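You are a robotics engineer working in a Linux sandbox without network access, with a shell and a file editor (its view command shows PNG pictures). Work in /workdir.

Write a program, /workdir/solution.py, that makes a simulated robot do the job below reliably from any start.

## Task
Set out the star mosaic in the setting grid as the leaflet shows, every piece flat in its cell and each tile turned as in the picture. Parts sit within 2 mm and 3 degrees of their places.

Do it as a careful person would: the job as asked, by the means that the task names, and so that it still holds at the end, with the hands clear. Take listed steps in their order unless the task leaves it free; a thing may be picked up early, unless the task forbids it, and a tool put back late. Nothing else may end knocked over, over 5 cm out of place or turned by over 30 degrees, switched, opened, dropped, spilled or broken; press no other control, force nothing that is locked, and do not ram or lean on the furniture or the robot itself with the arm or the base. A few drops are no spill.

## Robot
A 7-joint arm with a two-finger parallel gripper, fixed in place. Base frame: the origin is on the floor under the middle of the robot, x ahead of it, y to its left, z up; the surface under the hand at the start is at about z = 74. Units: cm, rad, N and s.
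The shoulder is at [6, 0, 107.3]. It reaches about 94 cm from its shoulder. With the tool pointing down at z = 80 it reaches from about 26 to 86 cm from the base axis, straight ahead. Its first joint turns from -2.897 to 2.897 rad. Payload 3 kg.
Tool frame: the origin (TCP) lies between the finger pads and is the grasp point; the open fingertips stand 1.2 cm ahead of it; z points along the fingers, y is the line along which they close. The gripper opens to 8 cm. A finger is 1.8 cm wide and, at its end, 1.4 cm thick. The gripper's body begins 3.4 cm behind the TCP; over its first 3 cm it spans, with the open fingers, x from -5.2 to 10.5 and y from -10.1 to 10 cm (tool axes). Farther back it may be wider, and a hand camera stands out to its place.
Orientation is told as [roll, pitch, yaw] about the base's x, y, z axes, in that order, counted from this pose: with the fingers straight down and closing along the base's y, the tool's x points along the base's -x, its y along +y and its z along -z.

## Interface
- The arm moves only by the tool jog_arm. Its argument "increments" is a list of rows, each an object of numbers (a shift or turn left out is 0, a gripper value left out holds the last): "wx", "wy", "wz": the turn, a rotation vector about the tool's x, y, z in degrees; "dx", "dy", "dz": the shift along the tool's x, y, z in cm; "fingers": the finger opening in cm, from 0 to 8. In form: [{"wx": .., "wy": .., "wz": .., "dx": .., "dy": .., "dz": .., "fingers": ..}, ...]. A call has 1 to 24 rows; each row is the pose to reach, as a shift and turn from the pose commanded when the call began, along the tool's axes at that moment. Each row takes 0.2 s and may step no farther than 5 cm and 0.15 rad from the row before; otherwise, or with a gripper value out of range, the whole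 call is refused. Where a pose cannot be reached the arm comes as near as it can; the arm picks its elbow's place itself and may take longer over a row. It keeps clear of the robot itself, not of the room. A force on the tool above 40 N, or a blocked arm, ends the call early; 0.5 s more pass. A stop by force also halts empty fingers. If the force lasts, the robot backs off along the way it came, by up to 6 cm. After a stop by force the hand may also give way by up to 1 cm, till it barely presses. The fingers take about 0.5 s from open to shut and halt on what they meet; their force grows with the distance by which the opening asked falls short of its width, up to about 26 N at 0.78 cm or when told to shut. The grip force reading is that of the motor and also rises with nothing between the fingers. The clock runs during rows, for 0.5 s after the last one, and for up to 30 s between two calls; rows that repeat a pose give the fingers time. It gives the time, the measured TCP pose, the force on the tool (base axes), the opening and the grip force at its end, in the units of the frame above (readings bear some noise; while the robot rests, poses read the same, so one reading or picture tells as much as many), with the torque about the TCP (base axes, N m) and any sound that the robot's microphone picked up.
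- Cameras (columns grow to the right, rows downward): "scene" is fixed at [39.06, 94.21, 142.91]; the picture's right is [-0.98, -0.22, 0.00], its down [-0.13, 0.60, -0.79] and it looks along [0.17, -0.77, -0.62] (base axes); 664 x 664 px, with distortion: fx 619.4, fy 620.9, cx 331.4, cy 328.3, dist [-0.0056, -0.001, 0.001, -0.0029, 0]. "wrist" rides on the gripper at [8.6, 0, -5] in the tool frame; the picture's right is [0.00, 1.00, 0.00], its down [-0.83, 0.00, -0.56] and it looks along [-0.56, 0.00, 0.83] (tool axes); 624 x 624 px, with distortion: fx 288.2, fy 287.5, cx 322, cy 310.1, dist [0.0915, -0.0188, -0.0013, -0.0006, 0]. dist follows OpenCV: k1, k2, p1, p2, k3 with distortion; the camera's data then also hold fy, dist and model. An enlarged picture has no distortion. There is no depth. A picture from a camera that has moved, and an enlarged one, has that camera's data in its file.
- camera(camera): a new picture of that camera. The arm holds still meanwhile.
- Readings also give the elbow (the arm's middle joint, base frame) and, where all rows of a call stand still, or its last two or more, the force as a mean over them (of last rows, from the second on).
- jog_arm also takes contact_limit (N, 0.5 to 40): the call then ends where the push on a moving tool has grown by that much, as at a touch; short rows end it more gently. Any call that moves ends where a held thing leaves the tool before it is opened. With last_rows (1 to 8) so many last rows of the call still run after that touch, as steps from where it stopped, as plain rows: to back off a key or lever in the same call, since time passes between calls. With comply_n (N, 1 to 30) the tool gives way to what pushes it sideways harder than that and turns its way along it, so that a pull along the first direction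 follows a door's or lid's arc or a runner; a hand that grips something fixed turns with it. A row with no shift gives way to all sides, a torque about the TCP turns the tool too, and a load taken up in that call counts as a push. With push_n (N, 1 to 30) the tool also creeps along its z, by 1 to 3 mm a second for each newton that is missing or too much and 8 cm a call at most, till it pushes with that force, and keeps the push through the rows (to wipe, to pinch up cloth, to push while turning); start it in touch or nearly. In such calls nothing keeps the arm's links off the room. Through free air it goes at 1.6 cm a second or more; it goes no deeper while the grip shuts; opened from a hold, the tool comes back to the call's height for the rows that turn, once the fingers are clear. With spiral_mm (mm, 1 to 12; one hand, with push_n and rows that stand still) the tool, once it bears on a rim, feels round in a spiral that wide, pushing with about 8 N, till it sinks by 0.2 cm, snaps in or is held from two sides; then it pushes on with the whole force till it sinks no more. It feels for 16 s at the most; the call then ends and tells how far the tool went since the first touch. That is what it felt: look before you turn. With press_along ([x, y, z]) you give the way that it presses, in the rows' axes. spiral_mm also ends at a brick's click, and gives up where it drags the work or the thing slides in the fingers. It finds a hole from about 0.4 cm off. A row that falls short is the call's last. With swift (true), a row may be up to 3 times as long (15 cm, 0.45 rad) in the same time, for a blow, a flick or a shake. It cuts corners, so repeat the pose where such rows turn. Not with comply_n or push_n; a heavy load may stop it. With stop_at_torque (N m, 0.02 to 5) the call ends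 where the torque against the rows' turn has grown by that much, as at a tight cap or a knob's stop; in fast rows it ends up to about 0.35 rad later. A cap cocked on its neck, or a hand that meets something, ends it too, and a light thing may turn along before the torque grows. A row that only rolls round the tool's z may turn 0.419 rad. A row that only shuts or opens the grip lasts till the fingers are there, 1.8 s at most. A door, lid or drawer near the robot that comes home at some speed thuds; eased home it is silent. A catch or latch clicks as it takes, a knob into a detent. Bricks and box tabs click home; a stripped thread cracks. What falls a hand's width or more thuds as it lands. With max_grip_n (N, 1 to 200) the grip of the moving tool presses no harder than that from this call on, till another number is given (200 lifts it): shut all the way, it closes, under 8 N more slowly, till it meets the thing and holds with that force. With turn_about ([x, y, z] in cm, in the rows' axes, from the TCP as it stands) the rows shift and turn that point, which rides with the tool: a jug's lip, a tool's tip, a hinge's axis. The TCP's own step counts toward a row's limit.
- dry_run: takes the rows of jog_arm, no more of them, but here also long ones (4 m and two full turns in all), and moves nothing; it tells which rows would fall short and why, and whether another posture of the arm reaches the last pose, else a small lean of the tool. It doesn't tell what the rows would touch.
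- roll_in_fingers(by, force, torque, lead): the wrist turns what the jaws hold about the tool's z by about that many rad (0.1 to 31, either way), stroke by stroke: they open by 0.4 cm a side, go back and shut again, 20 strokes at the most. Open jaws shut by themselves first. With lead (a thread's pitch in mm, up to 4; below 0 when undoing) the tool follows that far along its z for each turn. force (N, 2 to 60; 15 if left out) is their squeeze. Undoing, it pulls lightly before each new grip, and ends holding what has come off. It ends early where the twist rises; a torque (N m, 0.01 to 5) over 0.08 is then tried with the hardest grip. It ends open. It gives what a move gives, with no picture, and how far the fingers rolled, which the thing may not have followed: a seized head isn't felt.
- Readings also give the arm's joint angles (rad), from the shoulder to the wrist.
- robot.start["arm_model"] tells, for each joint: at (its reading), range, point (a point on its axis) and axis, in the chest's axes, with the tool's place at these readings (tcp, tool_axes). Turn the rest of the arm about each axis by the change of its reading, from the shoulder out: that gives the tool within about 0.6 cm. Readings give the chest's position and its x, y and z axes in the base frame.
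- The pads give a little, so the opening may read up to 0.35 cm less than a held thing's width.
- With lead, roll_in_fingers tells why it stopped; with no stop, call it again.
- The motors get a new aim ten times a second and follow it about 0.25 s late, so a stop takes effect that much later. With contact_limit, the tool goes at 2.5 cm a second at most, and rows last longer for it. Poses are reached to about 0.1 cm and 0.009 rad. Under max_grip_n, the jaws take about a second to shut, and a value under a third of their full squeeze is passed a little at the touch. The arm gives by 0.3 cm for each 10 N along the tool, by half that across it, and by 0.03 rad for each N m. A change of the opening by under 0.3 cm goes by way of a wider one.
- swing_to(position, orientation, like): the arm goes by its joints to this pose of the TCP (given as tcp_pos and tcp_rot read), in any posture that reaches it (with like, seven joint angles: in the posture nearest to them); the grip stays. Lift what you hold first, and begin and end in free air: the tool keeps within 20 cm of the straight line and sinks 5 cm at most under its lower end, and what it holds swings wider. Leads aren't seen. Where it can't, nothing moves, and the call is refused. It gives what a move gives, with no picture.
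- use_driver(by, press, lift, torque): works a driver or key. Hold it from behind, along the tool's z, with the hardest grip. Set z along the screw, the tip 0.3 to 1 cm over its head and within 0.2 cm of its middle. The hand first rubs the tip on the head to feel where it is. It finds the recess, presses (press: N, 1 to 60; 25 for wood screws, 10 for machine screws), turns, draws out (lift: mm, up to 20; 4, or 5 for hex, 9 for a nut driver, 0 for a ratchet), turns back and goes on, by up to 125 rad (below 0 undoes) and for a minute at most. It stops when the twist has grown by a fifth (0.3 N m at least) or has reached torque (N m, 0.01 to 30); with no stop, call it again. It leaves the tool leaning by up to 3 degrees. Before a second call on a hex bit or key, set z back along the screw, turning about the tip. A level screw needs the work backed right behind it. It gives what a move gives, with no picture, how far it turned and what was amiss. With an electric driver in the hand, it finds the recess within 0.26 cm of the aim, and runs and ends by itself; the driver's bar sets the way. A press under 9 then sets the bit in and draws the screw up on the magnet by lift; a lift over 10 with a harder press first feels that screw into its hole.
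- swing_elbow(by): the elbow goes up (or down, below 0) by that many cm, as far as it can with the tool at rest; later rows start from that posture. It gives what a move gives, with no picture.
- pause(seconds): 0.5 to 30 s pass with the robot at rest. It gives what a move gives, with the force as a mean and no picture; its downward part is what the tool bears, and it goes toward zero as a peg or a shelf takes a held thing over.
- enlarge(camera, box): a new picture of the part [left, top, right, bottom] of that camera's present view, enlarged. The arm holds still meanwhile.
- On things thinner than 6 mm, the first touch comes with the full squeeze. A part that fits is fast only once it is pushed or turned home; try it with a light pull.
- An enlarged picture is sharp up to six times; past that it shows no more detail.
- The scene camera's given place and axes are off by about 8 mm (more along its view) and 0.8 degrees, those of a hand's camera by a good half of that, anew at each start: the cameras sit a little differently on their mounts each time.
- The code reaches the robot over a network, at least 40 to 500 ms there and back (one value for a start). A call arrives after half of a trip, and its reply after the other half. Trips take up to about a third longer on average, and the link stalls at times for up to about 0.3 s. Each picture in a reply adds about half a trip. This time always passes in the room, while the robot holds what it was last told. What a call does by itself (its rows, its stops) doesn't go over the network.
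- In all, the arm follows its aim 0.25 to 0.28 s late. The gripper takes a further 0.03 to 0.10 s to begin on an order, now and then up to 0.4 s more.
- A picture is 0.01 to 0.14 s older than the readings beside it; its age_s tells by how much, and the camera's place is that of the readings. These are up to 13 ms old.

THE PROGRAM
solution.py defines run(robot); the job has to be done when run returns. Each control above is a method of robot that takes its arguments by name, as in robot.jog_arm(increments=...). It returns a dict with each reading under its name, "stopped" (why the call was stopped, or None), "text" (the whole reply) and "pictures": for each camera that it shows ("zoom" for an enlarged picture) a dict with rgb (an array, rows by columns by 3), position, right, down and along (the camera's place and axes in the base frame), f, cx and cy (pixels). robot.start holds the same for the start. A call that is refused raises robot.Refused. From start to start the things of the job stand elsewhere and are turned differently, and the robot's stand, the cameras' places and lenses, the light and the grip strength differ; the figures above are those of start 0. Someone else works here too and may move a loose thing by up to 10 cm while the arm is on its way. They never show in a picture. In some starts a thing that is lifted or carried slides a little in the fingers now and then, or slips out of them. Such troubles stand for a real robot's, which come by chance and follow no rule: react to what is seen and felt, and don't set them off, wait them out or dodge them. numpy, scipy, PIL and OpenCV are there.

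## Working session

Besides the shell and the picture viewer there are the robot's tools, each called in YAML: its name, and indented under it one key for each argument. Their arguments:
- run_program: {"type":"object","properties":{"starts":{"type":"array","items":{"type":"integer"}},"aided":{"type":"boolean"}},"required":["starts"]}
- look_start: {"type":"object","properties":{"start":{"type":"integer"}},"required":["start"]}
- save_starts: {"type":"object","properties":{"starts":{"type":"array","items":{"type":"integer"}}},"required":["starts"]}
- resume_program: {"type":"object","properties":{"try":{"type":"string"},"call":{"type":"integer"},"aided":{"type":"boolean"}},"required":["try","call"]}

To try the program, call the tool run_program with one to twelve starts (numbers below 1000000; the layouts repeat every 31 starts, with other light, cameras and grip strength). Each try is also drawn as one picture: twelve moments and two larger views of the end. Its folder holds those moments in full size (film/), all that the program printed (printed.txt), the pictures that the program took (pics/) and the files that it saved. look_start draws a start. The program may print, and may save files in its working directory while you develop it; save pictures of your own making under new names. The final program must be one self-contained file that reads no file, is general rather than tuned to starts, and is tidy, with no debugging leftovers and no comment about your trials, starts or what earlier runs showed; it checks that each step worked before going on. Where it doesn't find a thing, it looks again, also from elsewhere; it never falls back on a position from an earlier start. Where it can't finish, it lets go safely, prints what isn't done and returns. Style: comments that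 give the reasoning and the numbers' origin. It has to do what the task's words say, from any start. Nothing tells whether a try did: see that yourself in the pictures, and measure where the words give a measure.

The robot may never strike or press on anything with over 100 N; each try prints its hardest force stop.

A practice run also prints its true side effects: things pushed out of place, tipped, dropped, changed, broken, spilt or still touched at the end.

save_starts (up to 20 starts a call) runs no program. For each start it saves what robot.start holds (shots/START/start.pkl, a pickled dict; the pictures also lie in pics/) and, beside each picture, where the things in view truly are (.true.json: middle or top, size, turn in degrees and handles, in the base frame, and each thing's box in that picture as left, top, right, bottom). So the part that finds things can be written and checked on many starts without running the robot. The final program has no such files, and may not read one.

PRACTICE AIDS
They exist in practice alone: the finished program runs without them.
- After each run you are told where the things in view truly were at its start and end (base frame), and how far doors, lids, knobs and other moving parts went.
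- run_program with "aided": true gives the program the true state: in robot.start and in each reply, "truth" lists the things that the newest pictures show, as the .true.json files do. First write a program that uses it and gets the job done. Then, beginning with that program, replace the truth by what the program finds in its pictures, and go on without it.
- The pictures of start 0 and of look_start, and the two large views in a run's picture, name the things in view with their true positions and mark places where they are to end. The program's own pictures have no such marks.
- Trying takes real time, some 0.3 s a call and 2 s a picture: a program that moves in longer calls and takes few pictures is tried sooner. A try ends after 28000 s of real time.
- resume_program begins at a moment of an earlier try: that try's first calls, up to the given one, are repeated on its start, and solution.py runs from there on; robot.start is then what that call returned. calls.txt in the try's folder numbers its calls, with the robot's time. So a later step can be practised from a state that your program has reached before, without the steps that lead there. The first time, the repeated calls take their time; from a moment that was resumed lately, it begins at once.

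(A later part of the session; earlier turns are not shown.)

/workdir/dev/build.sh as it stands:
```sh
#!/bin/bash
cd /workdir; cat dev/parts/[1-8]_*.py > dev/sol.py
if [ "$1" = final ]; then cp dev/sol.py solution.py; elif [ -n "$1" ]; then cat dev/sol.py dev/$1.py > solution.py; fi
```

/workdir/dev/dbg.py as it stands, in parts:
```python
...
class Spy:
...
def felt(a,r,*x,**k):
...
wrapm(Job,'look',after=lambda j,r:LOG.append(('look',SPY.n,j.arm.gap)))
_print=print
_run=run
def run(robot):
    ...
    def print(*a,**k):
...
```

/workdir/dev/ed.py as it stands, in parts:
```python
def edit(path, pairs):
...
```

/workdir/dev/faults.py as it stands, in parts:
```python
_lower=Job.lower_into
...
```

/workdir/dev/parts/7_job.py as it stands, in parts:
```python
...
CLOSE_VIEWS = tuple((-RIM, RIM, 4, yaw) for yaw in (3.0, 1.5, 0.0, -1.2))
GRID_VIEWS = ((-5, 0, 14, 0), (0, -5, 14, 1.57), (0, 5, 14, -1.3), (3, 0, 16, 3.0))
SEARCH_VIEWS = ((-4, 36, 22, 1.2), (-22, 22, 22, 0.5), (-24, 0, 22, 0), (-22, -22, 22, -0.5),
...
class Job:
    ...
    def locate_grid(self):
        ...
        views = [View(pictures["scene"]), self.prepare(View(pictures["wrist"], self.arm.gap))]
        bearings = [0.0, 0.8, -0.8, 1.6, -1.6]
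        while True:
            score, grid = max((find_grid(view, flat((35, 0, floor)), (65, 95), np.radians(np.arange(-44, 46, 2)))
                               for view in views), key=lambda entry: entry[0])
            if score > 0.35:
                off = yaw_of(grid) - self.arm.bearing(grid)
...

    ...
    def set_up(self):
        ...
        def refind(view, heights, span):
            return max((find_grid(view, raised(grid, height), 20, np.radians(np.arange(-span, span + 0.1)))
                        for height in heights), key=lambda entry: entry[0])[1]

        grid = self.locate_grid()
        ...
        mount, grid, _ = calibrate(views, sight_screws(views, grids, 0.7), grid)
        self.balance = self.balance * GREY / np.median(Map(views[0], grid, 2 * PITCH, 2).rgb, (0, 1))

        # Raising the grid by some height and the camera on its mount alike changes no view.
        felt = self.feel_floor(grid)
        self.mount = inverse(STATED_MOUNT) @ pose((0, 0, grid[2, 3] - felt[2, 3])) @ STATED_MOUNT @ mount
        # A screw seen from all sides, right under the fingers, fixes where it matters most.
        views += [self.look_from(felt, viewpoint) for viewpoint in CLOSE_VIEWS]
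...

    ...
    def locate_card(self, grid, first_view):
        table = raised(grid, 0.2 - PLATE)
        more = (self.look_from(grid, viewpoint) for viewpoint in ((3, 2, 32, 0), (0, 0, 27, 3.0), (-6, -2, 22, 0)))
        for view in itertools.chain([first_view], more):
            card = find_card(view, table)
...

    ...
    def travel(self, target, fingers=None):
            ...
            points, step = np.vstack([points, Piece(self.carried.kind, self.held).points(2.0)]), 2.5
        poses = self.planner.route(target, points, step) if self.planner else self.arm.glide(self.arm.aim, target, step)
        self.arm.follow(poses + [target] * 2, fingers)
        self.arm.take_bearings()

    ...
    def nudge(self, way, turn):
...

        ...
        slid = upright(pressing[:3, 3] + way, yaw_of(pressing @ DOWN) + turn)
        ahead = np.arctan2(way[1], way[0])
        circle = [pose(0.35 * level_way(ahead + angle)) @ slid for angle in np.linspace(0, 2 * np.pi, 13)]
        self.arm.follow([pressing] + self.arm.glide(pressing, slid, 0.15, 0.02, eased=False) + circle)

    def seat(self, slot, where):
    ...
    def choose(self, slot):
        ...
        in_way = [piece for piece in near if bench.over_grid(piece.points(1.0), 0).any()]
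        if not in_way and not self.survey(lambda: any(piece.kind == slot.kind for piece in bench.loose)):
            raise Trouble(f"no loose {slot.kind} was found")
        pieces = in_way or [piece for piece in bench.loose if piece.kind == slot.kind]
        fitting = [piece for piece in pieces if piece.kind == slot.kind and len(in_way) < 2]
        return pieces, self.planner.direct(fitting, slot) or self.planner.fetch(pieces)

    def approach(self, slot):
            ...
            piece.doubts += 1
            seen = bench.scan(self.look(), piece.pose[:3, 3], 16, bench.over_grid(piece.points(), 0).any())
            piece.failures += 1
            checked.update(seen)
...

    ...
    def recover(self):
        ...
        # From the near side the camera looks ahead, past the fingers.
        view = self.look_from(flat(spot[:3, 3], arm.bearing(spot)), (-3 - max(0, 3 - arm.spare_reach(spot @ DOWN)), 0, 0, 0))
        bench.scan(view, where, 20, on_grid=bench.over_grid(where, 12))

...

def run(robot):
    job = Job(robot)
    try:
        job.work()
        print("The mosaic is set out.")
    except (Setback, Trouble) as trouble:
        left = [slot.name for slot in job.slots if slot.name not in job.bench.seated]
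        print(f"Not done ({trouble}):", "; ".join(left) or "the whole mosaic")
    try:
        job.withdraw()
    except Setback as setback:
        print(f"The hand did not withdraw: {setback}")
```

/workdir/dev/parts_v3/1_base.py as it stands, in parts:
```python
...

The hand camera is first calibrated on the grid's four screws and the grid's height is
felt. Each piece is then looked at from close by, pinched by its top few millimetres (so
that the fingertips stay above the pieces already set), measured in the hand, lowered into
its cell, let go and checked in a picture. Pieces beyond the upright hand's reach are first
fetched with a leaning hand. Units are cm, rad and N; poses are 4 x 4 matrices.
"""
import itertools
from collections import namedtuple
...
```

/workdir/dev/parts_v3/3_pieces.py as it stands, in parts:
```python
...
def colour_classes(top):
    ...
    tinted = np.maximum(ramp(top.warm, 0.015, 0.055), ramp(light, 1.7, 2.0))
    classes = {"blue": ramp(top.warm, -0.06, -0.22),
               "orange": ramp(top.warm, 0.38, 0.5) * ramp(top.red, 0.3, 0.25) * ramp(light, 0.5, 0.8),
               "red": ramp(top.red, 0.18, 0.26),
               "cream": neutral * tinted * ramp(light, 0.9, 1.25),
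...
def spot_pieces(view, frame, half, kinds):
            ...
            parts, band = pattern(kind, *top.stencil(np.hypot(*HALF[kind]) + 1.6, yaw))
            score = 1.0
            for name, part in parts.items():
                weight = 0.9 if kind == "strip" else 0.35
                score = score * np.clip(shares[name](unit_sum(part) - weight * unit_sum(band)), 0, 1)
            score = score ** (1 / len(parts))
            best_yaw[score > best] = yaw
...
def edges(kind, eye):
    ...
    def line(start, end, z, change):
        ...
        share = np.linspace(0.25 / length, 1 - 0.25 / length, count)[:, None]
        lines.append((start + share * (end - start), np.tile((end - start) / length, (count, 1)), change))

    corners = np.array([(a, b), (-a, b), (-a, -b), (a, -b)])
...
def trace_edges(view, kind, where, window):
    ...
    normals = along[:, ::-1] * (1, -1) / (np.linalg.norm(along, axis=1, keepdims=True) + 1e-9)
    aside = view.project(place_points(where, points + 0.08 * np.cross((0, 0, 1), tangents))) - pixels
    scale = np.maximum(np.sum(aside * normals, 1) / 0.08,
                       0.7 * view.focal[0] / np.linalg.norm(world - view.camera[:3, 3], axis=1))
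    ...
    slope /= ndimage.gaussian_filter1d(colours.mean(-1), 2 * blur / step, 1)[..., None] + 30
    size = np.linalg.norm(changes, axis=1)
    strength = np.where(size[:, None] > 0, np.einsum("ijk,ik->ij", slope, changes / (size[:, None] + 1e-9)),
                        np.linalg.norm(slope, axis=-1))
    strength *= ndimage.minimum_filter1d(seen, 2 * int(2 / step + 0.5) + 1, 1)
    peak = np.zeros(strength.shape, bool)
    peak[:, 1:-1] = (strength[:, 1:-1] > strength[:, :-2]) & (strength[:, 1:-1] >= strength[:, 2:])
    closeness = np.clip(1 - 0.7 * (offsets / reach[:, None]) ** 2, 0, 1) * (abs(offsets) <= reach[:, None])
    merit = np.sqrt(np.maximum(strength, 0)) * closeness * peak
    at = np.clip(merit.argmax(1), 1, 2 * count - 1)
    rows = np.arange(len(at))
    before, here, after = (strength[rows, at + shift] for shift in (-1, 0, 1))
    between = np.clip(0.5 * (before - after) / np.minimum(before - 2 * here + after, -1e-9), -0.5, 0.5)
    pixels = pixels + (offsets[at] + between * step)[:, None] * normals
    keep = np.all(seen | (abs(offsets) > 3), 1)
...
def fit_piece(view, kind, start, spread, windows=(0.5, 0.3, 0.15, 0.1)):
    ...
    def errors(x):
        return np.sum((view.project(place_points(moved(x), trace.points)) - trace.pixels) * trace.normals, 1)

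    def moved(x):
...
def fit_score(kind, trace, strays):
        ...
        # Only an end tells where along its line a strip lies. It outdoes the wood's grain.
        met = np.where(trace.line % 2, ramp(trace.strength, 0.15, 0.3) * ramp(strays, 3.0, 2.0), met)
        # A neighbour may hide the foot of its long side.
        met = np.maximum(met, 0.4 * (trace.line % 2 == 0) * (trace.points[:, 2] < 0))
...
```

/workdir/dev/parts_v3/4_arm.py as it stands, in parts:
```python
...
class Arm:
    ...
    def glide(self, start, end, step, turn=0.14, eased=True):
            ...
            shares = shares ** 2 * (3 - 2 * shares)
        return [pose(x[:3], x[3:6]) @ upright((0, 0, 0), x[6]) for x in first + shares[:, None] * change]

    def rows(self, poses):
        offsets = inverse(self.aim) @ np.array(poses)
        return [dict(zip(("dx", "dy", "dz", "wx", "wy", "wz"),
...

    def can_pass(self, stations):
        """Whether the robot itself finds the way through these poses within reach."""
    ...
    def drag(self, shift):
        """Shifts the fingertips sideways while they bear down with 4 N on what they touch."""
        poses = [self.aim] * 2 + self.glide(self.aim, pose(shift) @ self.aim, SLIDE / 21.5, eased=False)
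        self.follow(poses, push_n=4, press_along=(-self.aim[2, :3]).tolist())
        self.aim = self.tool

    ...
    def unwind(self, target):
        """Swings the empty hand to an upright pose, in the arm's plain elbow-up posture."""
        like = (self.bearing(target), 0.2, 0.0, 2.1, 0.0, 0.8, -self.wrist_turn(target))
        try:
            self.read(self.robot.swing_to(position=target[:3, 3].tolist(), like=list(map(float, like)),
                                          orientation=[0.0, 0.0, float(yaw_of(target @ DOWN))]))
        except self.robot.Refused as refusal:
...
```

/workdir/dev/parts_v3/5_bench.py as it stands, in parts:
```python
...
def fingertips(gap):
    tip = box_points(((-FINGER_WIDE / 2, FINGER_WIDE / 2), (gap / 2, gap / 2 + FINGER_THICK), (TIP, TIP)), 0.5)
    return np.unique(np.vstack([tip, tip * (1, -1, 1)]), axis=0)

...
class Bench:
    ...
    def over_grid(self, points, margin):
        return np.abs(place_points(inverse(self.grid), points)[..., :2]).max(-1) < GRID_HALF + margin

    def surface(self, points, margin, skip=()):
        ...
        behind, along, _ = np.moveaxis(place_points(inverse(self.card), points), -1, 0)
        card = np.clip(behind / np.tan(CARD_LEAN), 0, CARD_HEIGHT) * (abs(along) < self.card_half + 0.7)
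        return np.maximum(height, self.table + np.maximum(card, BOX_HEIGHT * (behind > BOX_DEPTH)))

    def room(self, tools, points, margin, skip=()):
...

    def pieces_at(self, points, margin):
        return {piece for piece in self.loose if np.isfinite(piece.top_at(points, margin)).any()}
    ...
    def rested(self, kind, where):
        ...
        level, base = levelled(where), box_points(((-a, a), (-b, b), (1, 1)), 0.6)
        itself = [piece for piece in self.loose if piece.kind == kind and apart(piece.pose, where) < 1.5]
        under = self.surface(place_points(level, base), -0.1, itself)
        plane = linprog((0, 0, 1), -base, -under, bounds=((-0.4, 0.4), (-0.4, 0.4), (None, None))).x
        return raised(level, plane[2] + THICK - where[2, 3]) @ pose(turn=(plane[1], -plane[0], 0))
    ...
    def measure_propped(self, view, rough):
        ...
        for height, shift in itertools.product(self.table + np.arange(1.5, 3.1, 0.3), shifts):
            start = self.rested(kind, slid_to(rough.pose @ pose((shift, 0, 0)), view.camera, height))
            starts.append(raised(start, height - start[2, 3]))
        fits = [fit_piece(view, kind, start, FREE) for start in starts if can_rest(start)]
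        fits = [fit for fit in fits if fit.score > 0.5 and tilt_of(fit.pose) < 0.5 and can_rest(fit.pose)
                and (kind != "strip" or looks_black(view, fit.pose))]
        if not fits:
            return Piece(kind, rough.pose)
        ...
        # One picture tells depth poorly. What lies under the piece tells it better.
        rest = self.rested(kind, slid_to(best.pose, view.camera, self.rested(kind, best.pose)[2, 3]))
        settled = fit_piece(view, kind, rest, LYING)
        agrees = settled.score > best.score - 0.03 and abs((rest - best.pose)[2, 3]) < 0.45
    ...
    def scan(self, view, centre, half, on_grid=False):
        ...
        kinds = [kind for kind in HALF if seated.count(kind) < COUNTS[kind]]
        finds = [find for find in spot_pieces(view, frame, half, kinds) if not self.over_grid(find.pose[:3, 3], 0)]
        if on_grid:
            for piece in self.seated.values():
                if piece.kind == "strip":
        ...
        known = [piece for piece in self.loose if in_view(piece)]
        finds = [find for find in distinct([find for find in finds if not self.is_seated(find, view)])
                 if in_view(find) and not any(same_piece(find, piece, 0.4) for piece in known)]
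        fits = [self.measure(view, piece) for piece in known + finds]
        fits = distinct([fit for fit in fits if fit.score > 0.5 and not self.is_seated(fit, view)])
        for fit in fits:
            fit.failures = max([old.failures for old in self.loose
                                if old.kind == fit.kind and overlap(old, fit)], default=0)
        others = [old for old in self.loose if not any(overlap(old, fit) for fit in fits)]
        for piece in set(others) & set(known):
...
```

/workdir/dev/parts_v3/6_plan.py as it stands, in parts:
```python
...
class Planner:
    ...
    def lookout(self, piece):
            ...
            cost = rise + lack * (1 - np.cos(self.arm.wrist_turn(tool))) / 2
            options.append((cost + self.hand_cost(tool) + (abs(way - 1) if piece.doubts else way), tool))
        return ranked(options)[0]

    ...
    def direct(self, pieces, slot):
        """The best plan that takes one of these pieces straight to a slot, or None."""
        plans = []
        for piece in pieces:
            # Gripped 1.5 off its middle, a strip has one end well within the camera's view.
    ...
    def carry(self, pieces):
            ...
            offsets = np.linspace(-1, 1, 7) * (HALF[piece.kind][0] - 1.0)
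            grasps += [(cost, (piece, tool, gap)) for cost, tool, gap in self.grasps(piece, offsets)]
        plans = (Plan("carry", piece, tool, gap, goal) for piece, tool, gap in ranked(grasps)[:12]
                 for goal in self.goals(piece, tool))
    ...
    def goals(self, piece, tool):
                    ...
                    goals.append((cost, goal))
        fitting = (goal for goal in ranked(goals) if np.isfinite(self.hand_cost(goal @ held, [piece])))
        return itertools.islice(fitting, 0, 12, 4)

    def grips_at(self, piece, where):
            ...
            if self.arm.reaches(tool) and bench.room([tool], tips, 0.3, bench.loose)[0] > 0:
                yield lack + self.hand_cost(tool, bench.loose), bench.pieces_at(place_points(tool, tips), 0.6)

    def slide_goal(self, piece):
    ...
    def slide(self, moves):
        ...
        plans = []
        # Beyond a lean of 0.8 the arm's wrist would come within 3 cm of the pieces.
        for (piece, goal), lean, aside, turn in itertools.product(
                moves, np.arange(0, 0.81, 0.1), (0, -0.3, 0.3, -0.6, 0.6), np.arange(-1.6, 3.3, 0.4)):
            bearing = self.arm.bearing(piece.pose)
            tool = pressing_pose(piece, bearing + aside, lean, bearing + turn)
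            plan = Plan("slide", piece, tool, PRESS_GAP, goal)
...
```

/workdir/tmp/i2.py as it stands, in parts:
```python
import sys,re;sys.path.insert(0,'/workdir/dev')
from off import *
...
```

```bash
cd /workdir; cat > tmp/e.py <<'E'
import sys;sys.path.insert(0,'/workdir/dev')
from ed import edit
edit('1_base.py',[(('The hand camera is first calibrated','"""\nimport'),'''The hand camera is first calibrated on the grid's four screws and the grid's height is
felt. Each piece is then looked at from close by, pinched by its top few millimetres (so
that the fingertips stay above the pieces already set), measured in the hand, lowered into
its cell, let go, and checked by sight and by touch. Pieces that the upright hand cannot
reach or grip are first slid or carried to a free spot. Units are cm, rad and N; poses are
4 x 4 matrices.
''')])
edit('3_pieces.py',[
('''    classes = {"blue": ramp(top.warm, -0.06, -0.22),
               "orange": ramp(top.warm, 0.38, 0.5) * ramp(top.red, 0.3, 0.25) * ramp(light, 0.5, 0.8),
''','''    yellowish = ramp(top.warm, 0.38, 0.5) * ramp(top.red, 0.3, 0.25)
    classes = {"blue": ramp(top.warm, -0.06, -0.22),
               "orange": yellowish * ramp(light, 0.5, 0.8),
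'''),
('''            score = 1.0
            for name, part in parts.items():
                weight = 0.9 if kind == "strip" else 0.35
                score = score * np.clip(shares[name](unit_sum(part) - weight * unit_sum(band)), 0, 1)
''','''            # A glaze should end at the outline, and for a strip that is all there is to go by.
            score, outside = 1.0, (0.9 if kind == "strip" else 0.35) * unit_sum(band)
            for name, part in parts.items():
                score = score * np.clip(shares[name](unit_sum(part) - outside), 0, 1)
'''),
('''        lines.append((start + share * (end - start), np.tile((end - start) / length, (count, 1)), change))
''','''        tangents = np.tile((end - start) / length, (count, 1))
        lines.append((start + share * (end - start), tangents, change))
'''),
('''    aside = view.project(place_points(where, points + 0.08 * np.cross((0, 0, 1), tangents))) - pixels
''','''    lefts = np.cross((0, 0, 1), tangents)
    aside = view.project(place_points(where, points + 0.08 * lefts)) - pixels
'''),
(('''    size = np.linalg.norm(changes, axis=1)''','''    strength *= ndimage'''),'''    size = np.linalg.norm(changes, axis=1, keepdims=True)
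    strength = np.where(size > 0, np.einsum("ijk,ik->ij", slope, changes / (size + 1e-9)),
                        np.linalg.norm(slope, axis=-1))
'''),
('''    closeness = np.clip(1 - 0.7 * (offsets / reach[:, None]) ** 2, 0, 1) * (abs(offsets) <= reach[:, None])
    merit = np.sqrt(np.maximum(strength, 0)) * closeness * peak
''','''    off = abs(offsets / reach[:, None])
    merit = np.sqrt(np.maximum(strength, 0)) * (1 - 0.7 * np.minimum(off, 1) ** 2) * (off <= 1) * peak
'''.replace("    merit = np.sqrt(np.maximum(strength, 0)) * (1 - 0.7 * np.minimum(off, 1) ** 2) * (off <= 1) * peak","    merit = np.sqrt(np.maximum(strength, 0)) * np.where(off <= 1, 1 - 0.7 * off ** 2, 0) * peak")),
('''    between = np.clip(0.5 * (before - after) / np.minimum(before - 2 * here + after, -1e-9), -0.5, 0.5)
''','''    bend = np.minimum(before - 2 * here + after, -1e-9)
    between = np.clip(0.5 * (before - after) / bend, -0.5, 0.5)   # the top of a parabola
'''),
('''        return np.sum((view.project(place_points(moved(x), trace.points)) - trace.pixels) * trace.normals, 1)
''','''        pixels = view.project(place_points(moved(x), trace.points))
        return np.sum((pixels - trace.pixels) * trace.normals, 1)
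'''),
('''        met = np.where(trace.line % 2, ramp(trace.strength, 0.15, 0.3) * ramp(strays, 3.0, 2.0), met)
''','''        end_met = ramp(trace.strength, 0.15, 0.3) * ramp(strays, 3.0, 2.0)
        met = np.where(trace.line % 2, end_met, met)
''')])
edit('4_arm.py',[
('''        return [pose(x[:3], x[3:6]) @ upright((0, 0, 0), x[6]) for x in first + shares[:, None] * change]
''','''        return [pose(x[:3], x[3:6]) @ upright((0, 0, 0), x[6])
                for x in first + shares[:, None] * change]
'''),
(('''        offsets = inverse(self.aim) @ np.array(poses)''','''    def can_pass'''),'''        names = ("dx", "dy", "dz", "wx", "wy", "wz")
        return [dict(zip(names, np.r_[offset[:3, 3], np.degrees(turn_of(offset))].tolist()))
                for offset in inverse(self.aim) @ np.array(poses)]

'''),
('''        poses = [self.aim] * 2 + self.glide(self.aim, pose(shift) @ self.aim, SLIDE / 21.5, eased=False)
        self.follow(poses, push_n=4, press_along=(-self.aim[2, :3]).tolist())
''','''        poses = self.glide(self.aim, pose(shift) @ self.aim, SLIDE / 21.5, eased=False)
        self.follow([self.aim] * 2 + poses, push_n=4, press_along=(-self.aim[2, :3]).tolist())
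'''),
('''        like = (self.bearing(target), 0.2, 0.0, 2.1, 0.0, 0.8, -self.wrist_turn(target))
        try:
            self.read(self.robot.swing_to(position=target[:3, 3].tolist(), like=list(map(float, like)),
''','''        like = np.array([self.bearing(target), 0.2, 0, 2.1, 0, 0.8, -self.wrist_turn(target)])
        try:
            self.read(self.robot.swing_to(position=target[:3, 3].tolist(), like=like.tolist(),
''')])
edit('5_bench.py',[
('''    tip = box_points(((-FINGER_WIDE / 2, FINGER_WIDE / 2), (gap / 2, gap / 2 + FINGER_THICK), (TIP, TIP)), 0.5)
''','''    spans = ((-FINGER_WIDE / 2, FINGER_WIDE / 2), (gap / 2, gap / 2 + FINGER_THICK), (TIP, TIP))
    tip = box_points(spans, 0.5)
'''),
('''        return np.abs(place_points(inverse(self.grid), points)[..., :2]).max(-1) < GRID_HALF + margin
''','''        local = place_points(inverse(self.grid), points)
        return np.abs(local[..., :2]).max(-1) < GRID_HALF + margin
'''),
('''        card = np.clip(behind / np.tan(CARD_LEAN), 0, CARD_HEIGHT) * (abs(along) < self.card_half + 0.7)
''','''        card = np.clip(behind / np.tan(CARD_LEAN), 0, CARD_HEIGHT)
        card = np.where(abs(along) < self.card_half + 0.7, card, 0)
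'''),
('''        itself = [piece for piece in self.loose if piece.kind == kind and apart(piece.pose, where) < 1.5]
''','''        itself = [piece for piece in self.loose
                  if piece.kind == kind and apart(piece.pose, where) < 1.5]
'''),
('''            start = self.rested(kind, slid_to(rough.pose @ pose((shift, 0, 0)), view.camera, height))
''','''            guess = slid_to(rough.pose @ pose((shift, 0, 0)), view.camera, height)
            start = self.rested(kind, guess)
'''),
('''        fits = [fit for fit in fits if fit.score > 0.5 and tilt_of(fit.pose) < 0.5 and can_rest(fit.pose)
                and (kind != "strip" or looks_black(view, fit.pose))]
''','''        fits = [fit for fit in fits if fit.score > 0.5 and tilt_of(fit.pose) < 0.5
                and can_rest(fit.pose) and (kind != "strip" or looks_black(view, fit.pose))]
'''),
('''        rest = self.rested(kind, slid_to(best.pose, view.camera, self.rested(kind, best.pose)[2, 3]))
''','''        height = self.rested(kind, best.pose)[2, 3]
        rest = self.rested(kind, slid_to(best.pose, view.camera, height))
'''),
('''        finds = [find for find in spot_pieces(view, frame, half, kinds) if not self.over_grid(find.pose[:3, 3], 0)]
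''','''        finds = [find for find in spot_pieces(view, frame, half, kinds)
                 if not self.over_grid(find.pose[:3, 3], 0)]
'''),
('''        finds = [find for find in distinct([find for find in finds if not self.is_seated(find, view)])
                 if in_view(find) and not any(same_piece(find, piece, 0.4) for piece in known)]
''','''        finds = distinct([find for find in finds if not self.is_seated(find, view)])
        finds = [find for find in finds
                 if in_view(find) and not any(same_piece(find, piece, 0.4) for piece in known)]
''')])
edit('6_plan.py',[
('''            options.append((cost + self.hand_cost(tool) + (abs(way - 1) if piece.doubts else way), tool))
''','''            cost += self.hand_cost(tool) + (abs(way - 1) if piece.doubts else way)
            options.append((cost, tool))
'''),
('''            grasps += [(cost, (piece, tool, gap)) for cost, tool, gap in self.grasps(piece, offsets)]
''','''            for cost, tool, gap in self.grasps(piece, offsets):
                grasps.append((cost, (piece, tool, gap)))
'''),
('''        fitting = (goal for goal in ranked(goals) if np.isfinite(self.hand_cost(goal @ held, [piece])))
''','''        fitting = (goal for goal in ranked(goals) if self.hand_cost(goal @ held, [piece]) < np.inf)
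'''),
('''                yield lack + self.hand_cost(tool, bench.loose), bench.pieces_at(place_points(tool, tips), 0.6)
''','''                crowd = bench.pieces_at(place_points(tool, tips), 0.6)
                yield lack + self.hand_cost(tool, bench.loose), crowd
'''),
(('''        plans = []
        # Beyond a lean of 0.8''','''            bearing = self.arm.bearing(piece.pose)
            tool = pressing'''),'''        # Beyond a lean of 0.8 the arm's wrist would come within 3 cm of the pieces.
        leans, asides = np.arange(0, 0.81, 0.1), (0, -0.3, 0.3, -0.6, 0.6)
        turns, plans = np.arange(-1.6, 3.3, 0.4), []
        for (piece, goal), lean, aside, turn in itertools.product(moves, leans, asides, turns):
''')])
edit('7_job.py',[
('''        bearings = [0.0, 0.8, -0.8, 1.6, -1.6]
        while True:
            score, grid = max((find_grid(view, flat((35, 0, floor)), (65, 95), np.radians(np.arange(-44, 46, 2)))
                               for view in views), key=lambda entry: entry[0])
''','''        bearings, yaws = [0.0, 0.8, -0.8, 1.6, -1.6], np.radians(np.arange(-44, 46, 2))
        while True:
            finds = (find_grid(view, flat((35, 0, floor)), (65, 95), yaws) for view in views)
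            score, grid = max(finds, key=lambda find: find[0])
'''),
('''            return max((find_grid(view, raised(grid, height), 20, np.radians(np.arange(-span, span + 0.1)))
                        for height in heights), key=lambda entry: entry[0])[1]
''','''            yaws = np.radians(np.arange(-span, span + 0.1))
            finds = (find_grid(view, raised(grid, height), 20, yaws) for height in heights)
            return max(finds, key=lambda find: find[0])[1]
'''),
('''        self.balance = self.balance * GREY / np.median(Map(views[0], grid, 2 * PITCH, 2).rgb, (0, 1))
''','''        grey = np.median(Map(views[0], grid, 2 * PITCH, 2).rgb, (0, 1))
        self.balance = self.balance * GREY / grey
'''),
('''        self.mount = inverse(STATED_MOUNT) @ pose((0, 0, grid[2, 3] - felt[2, 3])) @ STATED_MOUNT @ mount
''','''        lowered = pose((0, 0, grid[2, 3] - felt[2, 3]))
        self.mount = inverse(STATED_MOUNT) @ lowered @ STATED_MOUNT @ mount
'''),
('''        more = (self.look_from(grid, viewpoint) for viewpoint in ((3, 2, 32, 0), (0, 0, 27, 3.0), (-6, -2, 22, 0)))
''','''        more = (self.look_from(grid, viewpoint) for viewpoint in CARD_VIEWS)
'''),
('''GRID_VIEWS = (''','''CARD_VIEWS = ((3, 2, 32, 0), (0, 0, 27, 3.0), (-6, -2, 22, 0))
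GRID_VIEWS = ('''),
('''        poses = self.planner.route(target, points, step) if self.planner else self.arm.glide(self.arm.aim, target, step)
''','''        poses = (self.planner.route(target, points, step) if self.planner
                 else self.arm.glide(self.arm.aim, target, step))
'''),
('''        ahead = np.arctan2(way[1], way[0])
        circle = [pose(0.35 * level_way(ahead + angle)) @ slid for angle in np.linspace(0, 2 * np.pi, 13)]
        self.arm.follow([pressing] + self.arm.glide(pressing, slid, 0.15, 0.02, eased=False) + circle)
''','''        line = self.arm.glide(pressing, slid, 0.15, 0.02, eased=False)
        angles = np.arctan2(way[1], way[0]) + np.linspace(0, 2 * np.pi, 13)
        circle = [pose(0.35 * level_way(angle)) @ slid for angle in angles]
        self.arm.follow([pressing] + line + circle)
'''),
('''        if not in_way and not self.survey(lambda: any(piece.kind == slot.kind for piece in bench.loose)):
            raise Trouble(f"no loose {slot.kind} was found")
        pieces = in_way or [piece for piece in bench.loose if piece.kind == slot.kind]
''','''        if not in_way and not self.survey(lambda: bench.loose_of(slot.kind)):
            raise Trouble(f"no loose {slot.kind} was found")
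        pieces = in_way or bench.loose_of(slot.kind)
'''),
('''            seen = bench.scan(self.look(), piece.pose[:3, 3], 16, bench.over_grid(piece.points(), 0).any())
''','''            on_grid = bench.over_grid(piece.points(), 0).any()
            seen = bench.scan(self.look(), piece.pose[:3, 3], 16, on_grid)
'''),
('''        view = self.look_from(flat(spot[:3, 3], arm.bearing(spot)), (-3 - max(0, 3 - arm.spare_reach(spot @ DOWN)), 0, 0, 0))
''','''        back = 3 + max(0, 3 - arm.spare_reach(spot @ DOWN))
        view = self.look_from(flat(spot[:3, 3], arm.bearing(spot)), (-back, 0, 0, 0))
'''),
(('''def run(robot):''',None),'''def run(robot):
    job = Job(robot)
    try:
        job.work()
        print("The mosaic is set out.")
    except Exception as trouble:   # whatever ends the work, the hand still has to let go safely
        left = [slot.name for slot in job.slots if slot.name not in job.bench.seated]
        print(f"Not done ({trouble!r}):", "; ".join(left) or "the whole mosaic")
    try:
        job.withdraw()
    except Setback as setback:
        print(f"The hand did not withdraw: {setback}")
''')])
edit('5_bench.py',[('''    def pieces_at(self, points, margin):''','''    def loose_of(self, kind):
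        return [piece for piece in self.loose if piece.kind == kind]

    def pieces_at(self, points, margin):'''),
('''        itself = [piece for piece in self.loose
                  if piece.kind == kind and apart(piece.pose, where) < 1.5]
''','''        itself = [piece for piece in self.loose_of(kind) if apart(piece.pose, where) < 1.5]
'''),
('''            fit.failures = max([old.failures for old in self.loose
                                if old.kind == fit.kind and overlap(old, fit)], default=0)
''','''            fit.failures = max([old.failures for old in self.loose_of(fit.kind)
                                if overlap(old, fit)], default=0)
''')])
# debug: keep tracebacks although run() catches everything
edit('/workdir/dev/dbg.py',[("_print=print\n","""_work=Job.work
def work(self):
    try: _work(self)
    except (Setback,Trouble): raise
    except Exception: _print(traceback.format_exc()[-1200:]);raise
Job.work=work
_print=print
""")])
E
python tmp/e.py; dev/build.sh; awk 'length>100{print FILENAME":"FNR": "$0}' dev/parts/*.py | cut -c11-; python tmp/i2.py 30 60 | grep @;  python tmp/i2.py 158 163; timeout 500 python tmp/p2.py 1 | tail -12
```

```text
31 3 1.7s su0.94@69.0,9.6,76.8 OK[-0. -0.  0.]
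32 3 1.4s su0.96@69.0,9.6,76.8 OK[ 0. -0.  0.]
45 5 2.7s po0.95@66.3,18.2,76.3 OK[-0. -0.  0.]
49 6 1.5s po0.96@54.4,8.3,76.0 OK[-0.2 -0.   0. ]
50 6 1.3s po0.99@54.4,8.3,76.0 OK[-0.2 -0.   0. ]
58 7 1.7s po0.91@69.4,7.3,76.8 OK[-0.  0.  0.]
59 7 1.4s po0.95@69.4,7.3,76.8 OK[ 0. -0.  0.]
158 18 2.9s st0.98@63.8,11.0,76.8 OK[ 0.1 -0.1  0. ]
163 19 2.7s st0.98@63.7,11.0,76.8 OK[ 0.  -0.1  0. ]
1
   7.4s
   sun: slide sun (80,28)->(77,29) lean 0.00 turn -0.4 sp 1.6 room 4.3
   sun: slide sun (90,-17)->(80,-18) lean 0.60 turn 3.2 sp 2.8 room 2.9
   diamond: slide diamond (85,38)->(74,35) lean 0.60 turn 3.2 sp 1.4 room 2.8
   strip: slide strip (75,45)->(68,45) lean 0.20 turn -0.0 sp 1.7 room 3.9
```

```bash
cd /workdir; cat > tmp/fa.py <<'E'
FAULTS={}
_fc=find_card;FC=[0]
def find_card(v,t):
    FC[0]+=1;r=_fc(v,t);note('card',r and (d(r[0]),r[1]))
    return None if FC[0]<4 else r
_tw=Arm.is_twisted;TW=[0]
def is_twisted(a):
    TW[0]+=1
    return TW[0]==5 or _tw(a)
Arm.is_twisted=is_twisted
E
dev/build.sh dbg; cat tmp/fa.py dev/faults.py >> solution.py; python -c "import ast;ast.parse(open('solution.py').read())"
```

```text
(no output)
```

run_program:
  starts: [31,35,37,38]
  aided: true

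```text
start 31: the program ran to its end; ended at 1185 s after 514 calls; force stops 0; side effects: none; picture: runs/015_start31/film.png
truly, at the start (base frame, cm): sun mosaic tile middle [55.5, 39.5, 74.5], turned -4.0 degrees; point mosaic tile middle [48.1, -5.6, 74.5], turned 64.0 degrees; point mosaic tile middle [62.8, 30.3, 74.5], turned 89.0 degrees; diamond mosaic tile middle [81.4, 38.0, 74.5], turned -97.0 degrees; border strip middle [73.4, 53.8, 74.5], turned 3.0 degrees; sun mosaic tile middle [64.3, -8.8, 74.5], turned 15.0 degrees; point mosaic tile middle [64.7, 37.8, 74.5], turned 92.0 degrees; point mosaic tile middle [56.4, -7.9, 74.5], turned -175.0 degrees; diamond mosaic tile middle [45.8, 20.0, 74.5], turned 25.0 degrees; border strip middle [71.5, 44.1, 74.5], turned 5.0 degrees; sun mosaic tile middle [80.0, 28.6, 74.5], turned 96.0 degrees; point mosaic tile middle [82.6, -11.1, 74.5], turned 162.0 degrees; point mosaic tile middle [60.9, -17.1, 74.5], turned 73.0 degrees; diamond mosaic tile middle [74.8, -11.2, 74.5], turned -93.0 degrees; border strip middle [67.4, -25.1, 74.5], turned 0.0 degrees; sun mosaic tile middle [85.0, -19.2, 74.5], turned 90.0 degrees
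truly, at the end (base frame, cm): sun mosaic tile middle [65.6, 12.6, 75.3], turned 90.0 degrees; point mosaic tile middle [70.8, 2.2, 75.3], turned -179.0 degrees; point mosaic tile middle [65.6, 17.8, 75.3], turned 1.0 degrees; diamond mosaic tile middle [76.0, 2.2, 75.3], turned -90.0 degrees; border strip middle [68.2, -1.5, 75.3], turned 0.0 degrees; sun mosaic tile middle [70.8, 12.6, 75.3], turned -1.0 degrees; point mosaic tile middle [60.4, 12.6, 75.3], turned 180.0 degrees; point mosaic tile middle [60.4, 7.4, 75.3], turned 90.0 degrees; diamond mosaic tile middle [60.4, 17.8, 75.3], turned 0.0 degrees; border strip middle [68.2, 21.5, 75.3], turned 0.0 degrees; sun mosaic tile middle [65.6, 7.4, 75.3], turned -180.0 degrees; point mosaic tile middle [70.8, 17.8, 75.3], turned 90.0 degrees; point mosaic tile middle [65.6, 2.2, 75.3], turned -90.0 degrees; diamond mosaic tile middle [60.4, 2.2, 75.3], turned -90.0 degrees; border strip middle [56.7, 10.0, 75.3], turned 90.0 degrees; sun mosaic tile middle [70.8, 7.4, 75.3], turned -90.0 degrees
Setting up anew: the leaflet was not found
step 2, sun 4: the piece is not felt where it was seen
The mosaic is set out.
robot time 1184.9 cpu 131 pics 97

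start 35: the program ran to its end; ended at 1149 s after 539 calls; force stops 0; side effects: none; picture: runs/015_start35/film.png
truly, at the start (base frame, cm): sun mosaic tile middle [46.1, 36.3, 74.5], turned 28.0 degrees; point mosaic tile middle [51.7, -20.6, 74.5], turned 95.0 degrees; point mosaic tile middle [64.3, 31.2, 74.5], turned 112.0 degrees; diamond mosaic tile middle [84.8, 37.6, 74.5], turned -82.0 degrees; border strip middle [74.4, 51.1, 74.5], turned -3.0 degrees; sun mosaic tile middle [63.9, -11.0, 74.5], turned -13.0 degrees; point mosaic tile middle [62.1, 39.3, 74.5], turned 85.0 degrees; point mosaic tile middle [46.8, 1.5, 74.5], turned 164.0 degrees; diamond mosaic tile middle [48.7, 20.8, 74.5], turned 0.0 degrees; border strip middle [66.8, 45.6, 74.5], turned -7.0 degrees; sun mosaic tile middle [81.5, 28.1, 74.5], turned 86.0 degrees; point mosaic tile middle [80.1, -11.6, 74.5], turned 171.0 degrees; point mosaic tile middle [63.7, -18.7, 74.5], turned 90.0 degrees; diamond mosaic tile middle [72.6, -8.7, 74.5], turned -100.0 degrees; border strip middle [61.0, -27.5, 74.5], turned -3.0 degrees; sun mosaic tile middle [87.5, -15.8, 74.5], turned 98.0 degrees
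truly, at the end (base frame, cm): sun mosaic tile middle [70.8, 12.6, 75.3], turned 0.0 degrees; point mosaic tile middle [70.8, 2.2, 75.3], turned 180.0 degrees; point mosaic tile middle [65.6, 17.8, 75.3], turned 0.0 degrees; diamond mosaic tile middle [76.0, 2.2, 75.3], turned -90.0 degrees; border strip middle [68.2, -1.5, 75.3], turned 0.0 degrees; sun mosaic tile middle [65.6, 12.6, 75.3], turned 90.0 degrees; point mosaic tile middle [70.8, 17.8, 75.3], turned 90.0 degrees; point mosaic tile middle [60.4, 7.4, 75.3], turned 90.0 degrees; diamond mosaic tile middle [60.4, 17.8, 75.3], turned 0.0 degrees; border strip middle [68.2, 21.5, 75.3], turned 0.0 degrees; sun mosaic tile middle [65.6, 7.4, 75.3], turned 180.0 degrees; point mosaic tile middle [65.6, 2.2, 75.3], turned -90.0 degrees; point mosaic tile middle [76.0, 12.6, 75.3], turned -90.0 degrees; diamond mosaic tile middle [76.0, 17.8, 75.3], turned -90.0 degrees; border strip middle [79.7, 10.0, 75.3], turned 90.0 degrees; sun mosaic tile middle [70.8, 7.4, 75.3], turned -90.0 degrees
Setting up anew: the leaflet was not found
step 3, point 1: the fingers did not close on the piece's width
The mosaic is set out.
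robot time 1149.2 cpu 129 pics 100

start 37: the program ran to its end; ended at 1486 s after 734 calls; force stops 1, the hardest at 40 N; side effects: none; picture: runs/015_start37/film.png
truly, at the start (base frame, cm): sun mosaic tile middle [47.5, 39.0, 74.5], turned -5.0 degrees; point mosaic tile middle [46.8, -11.8, 74.5], turned 112.0 degrees; point mosaic tile middle [65.0, 31.9, 74.5], turned 95.0 degrees; diamond mosaic tile middle [84.5, 39.7, 74.5], turned -62.0 degrees; border strip middle [68.1, 51.8, 74.5], turned -8.0 degrees; sun mosaic tile middle [64.8, -10.5, 74.5], turned -11.0 degrees; point mosaic tile middle [66.5, 38.8, 74.5], turned 98.0 degrees; point mosaic tile middle [47.7, -4.0, 74.5], turned -172.0 degrees; diamond mosaic tile middle [52.2, 30.0, 74.5], turned -30.0 degrees; border strip middle [68.0, 45.9, 74.5], turned 5.0 degrees; sun mosaic tile middle [80.0, 30.8, 74.5], turned 94.0 degrees; point mosaic tile middle [81.2, -8.7, 74.5], turned -172.0 degrees; point mosaic tile middle [58.6, -18.0, 74.5], turned 68.0 degrees; diamond mosaic tile middle [73.7, -11.5, 74.5], turned -102.0 degrees; border strip middle [69.9, -24.6, 74.5], turned 1.0 degrees; sun mosaic tile middle [87.7, -15.6, 74.5], turned 94.0 degrees
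truly, at the end (base frame, cm): sun mosaic tile middle [65.6, 12.6, 75.3], turned 90.0 degrees; point mosaic tile middle [70.8, 2.3, 75.3], turned -180.0 degrees; point mosaic tile middle [60.4, 7.4, 75.3], turned 90.0 degrees; diamond mosaic tile middle [76.0, 2.2, 75.3], turned -90.0 degrees; border strip middle [68.2, -1.5, 75.3], turned 0.0 degrees; sun mosaic tile middle [70.8, 12.7, 75.3], turned 0.0 degrees; point mosaic tile middle [70.8, 17.8, 75.3], turned 89.0 degrees; point mosaic tile middle [76.0, 12.7, 75.3], turned -90.0 degrees; diamond mosaic tile middle [60.3, 2.2, 75.3], turned -90.0 degrees; border strip middle [68.2, 21.6, 75.3], turned 0.0 degrees; sun mosaic tile middle [70.8, 7.5, 75.3], turned -90.0 degrees; point mosaic tile middle [60.4, 12.7, 75.3], turned -180.0 degrees; point mosaic tile middle [65.6, 17.8, 75.3], turned 0.0 degrees; diamond mosaic tile middle [76.0, 17.8, 75.3], turned -90.0 degrees; border strip middle [79.7, 10.0, 75.3], turned 90.0 degrees; sun mosaic tile middle [65.6, 7.5, 75.3], turned -180.0 degrees
Setting up anew: the leaflet was not found
step 6, strip 2: stopped in row 11: the held thing left the tool; the commanded pose is now the measured one
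step 6, strip 2: stopped in row 1: the force on the tool passed its limit at 40 N (the readings are from after the stop); the commanded pose is now the measured one
step 6, strip 2: the piece does not go down into its cell
step 6, strip 2: the piece does not go down into its cell
step 6, strip 2: the piece does not go down into its cell
step 6, strip 2: the piece does not go down into its cell
step 6, strip 2: stopped in row 6: the held thing left the tool; the commanded pose is now the measured one
The mosaic is set out.
robot time 1485.6 cpu 163 pics 136

start 38: the program ran to its end; ended at 1098 s after 505 calls; force stops 0; side effects: none; picture: runs/015_start38/film.png
truly, at the start (base frame, cm): sun mosaic tile middle [57.0, 37.2, 74.5], turned 14.0 degrees; point mosaic tile middle [46.0, -7.2, 74.5], turned 79.0 degrees; point mosaic tile middle [64.9, 29.6, 74.5], turned 70.0 degrees; diamond mosaic tile middle [81.1, 41.6, 74.5], turned -61.0 degrees; border strip middle [63.2, 55.5, 74.5], turned -32.0 degrees; sun mosaic tile middle [66.2, -10.1, 74.5], turned 3.0 degrees; point mosaic tile middle [66.7, 36.8, 74.5], turned 94.0 degrees; point mosaic tile middle [58.9, -11.3, 74.5], turned 177.0 degrees; diamond mosaic tile middle [54.0, 29.1, 74.5], turned 10.0 degrees; border strip middle [65.6, 45.2, 74.5], turned 5.0 degrees; sun mosaic tile middle [82.4, 28.5, 74.5], turned 95.0 degrees; point mosaic tile middle [82.6, -7.9, 74.5], turned -178.0 degrees; point mosaic tile middle [64.7, -18.4, 74.5], turned 92.0 degrees; diamond mosaic tile middle [73.4, -8.5, 74.5], turned -99.0 degrees; border strip middle [64.6, -25.1, 74.5], turned 9.0 degrees; sun mosaic tile middle [90.1, -18.1, 74.5], turned 61.0 degrees
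truly, at the end (base frame, cm): sun mosaic tile middle [70.8, 12.6, 75.3], turned 0.0 degrees; point mosaic tile middle [76.0, 7.4, 75.3], turned 0.0 degrees; point mosaic tile middle [60.4, 7.4, 75.3], turned 90.0 degrees; diamond mosaic tile middle [76.0, 2.2, 75.3], turned -90.0 degrees; border strip middle [68.2, -1.5, 75.3], turned 0.0 degrees; sun mosaic tile middle [65.6, 12.6, 75.3], turned 90.0 degrees; point mosaic tile middle [65.6, 17.8, 75.3], turned 0.0 degrees; point mosaic tile middle [70.8, 2.2, 75.3], turned 180.0 degrees; diamond mosaic tile middle [60.4, 17.8, 75.3], turned 0.0 degrees; border strip middle [68.2, 21.5, 75.3], turned 0.0 degrees; sun mosaic tile middle [70.8, 7.4, 75.3], turned -90.0 degrees; point mosaic tile middle [65.6, 2.2, 75.3], turned -90.0 degrees; point mosaic tile middle [70.8, 17.8, 75.3], turned 90.0 degrees; diamond mosaic tile middle [76.0, 17.8, 75.3], turned -90.0 degrees; border strip middle [79.7, 10.0, 75.3], turned 90.0 degrees; sun mosaic tile middle [65.6, 7.4, 75.3], turned 180.0 degrees
Setting up anew: the leaflet was not found
The mosaic is set out.
robot time 1097.7 cpu 103 pics 91
```

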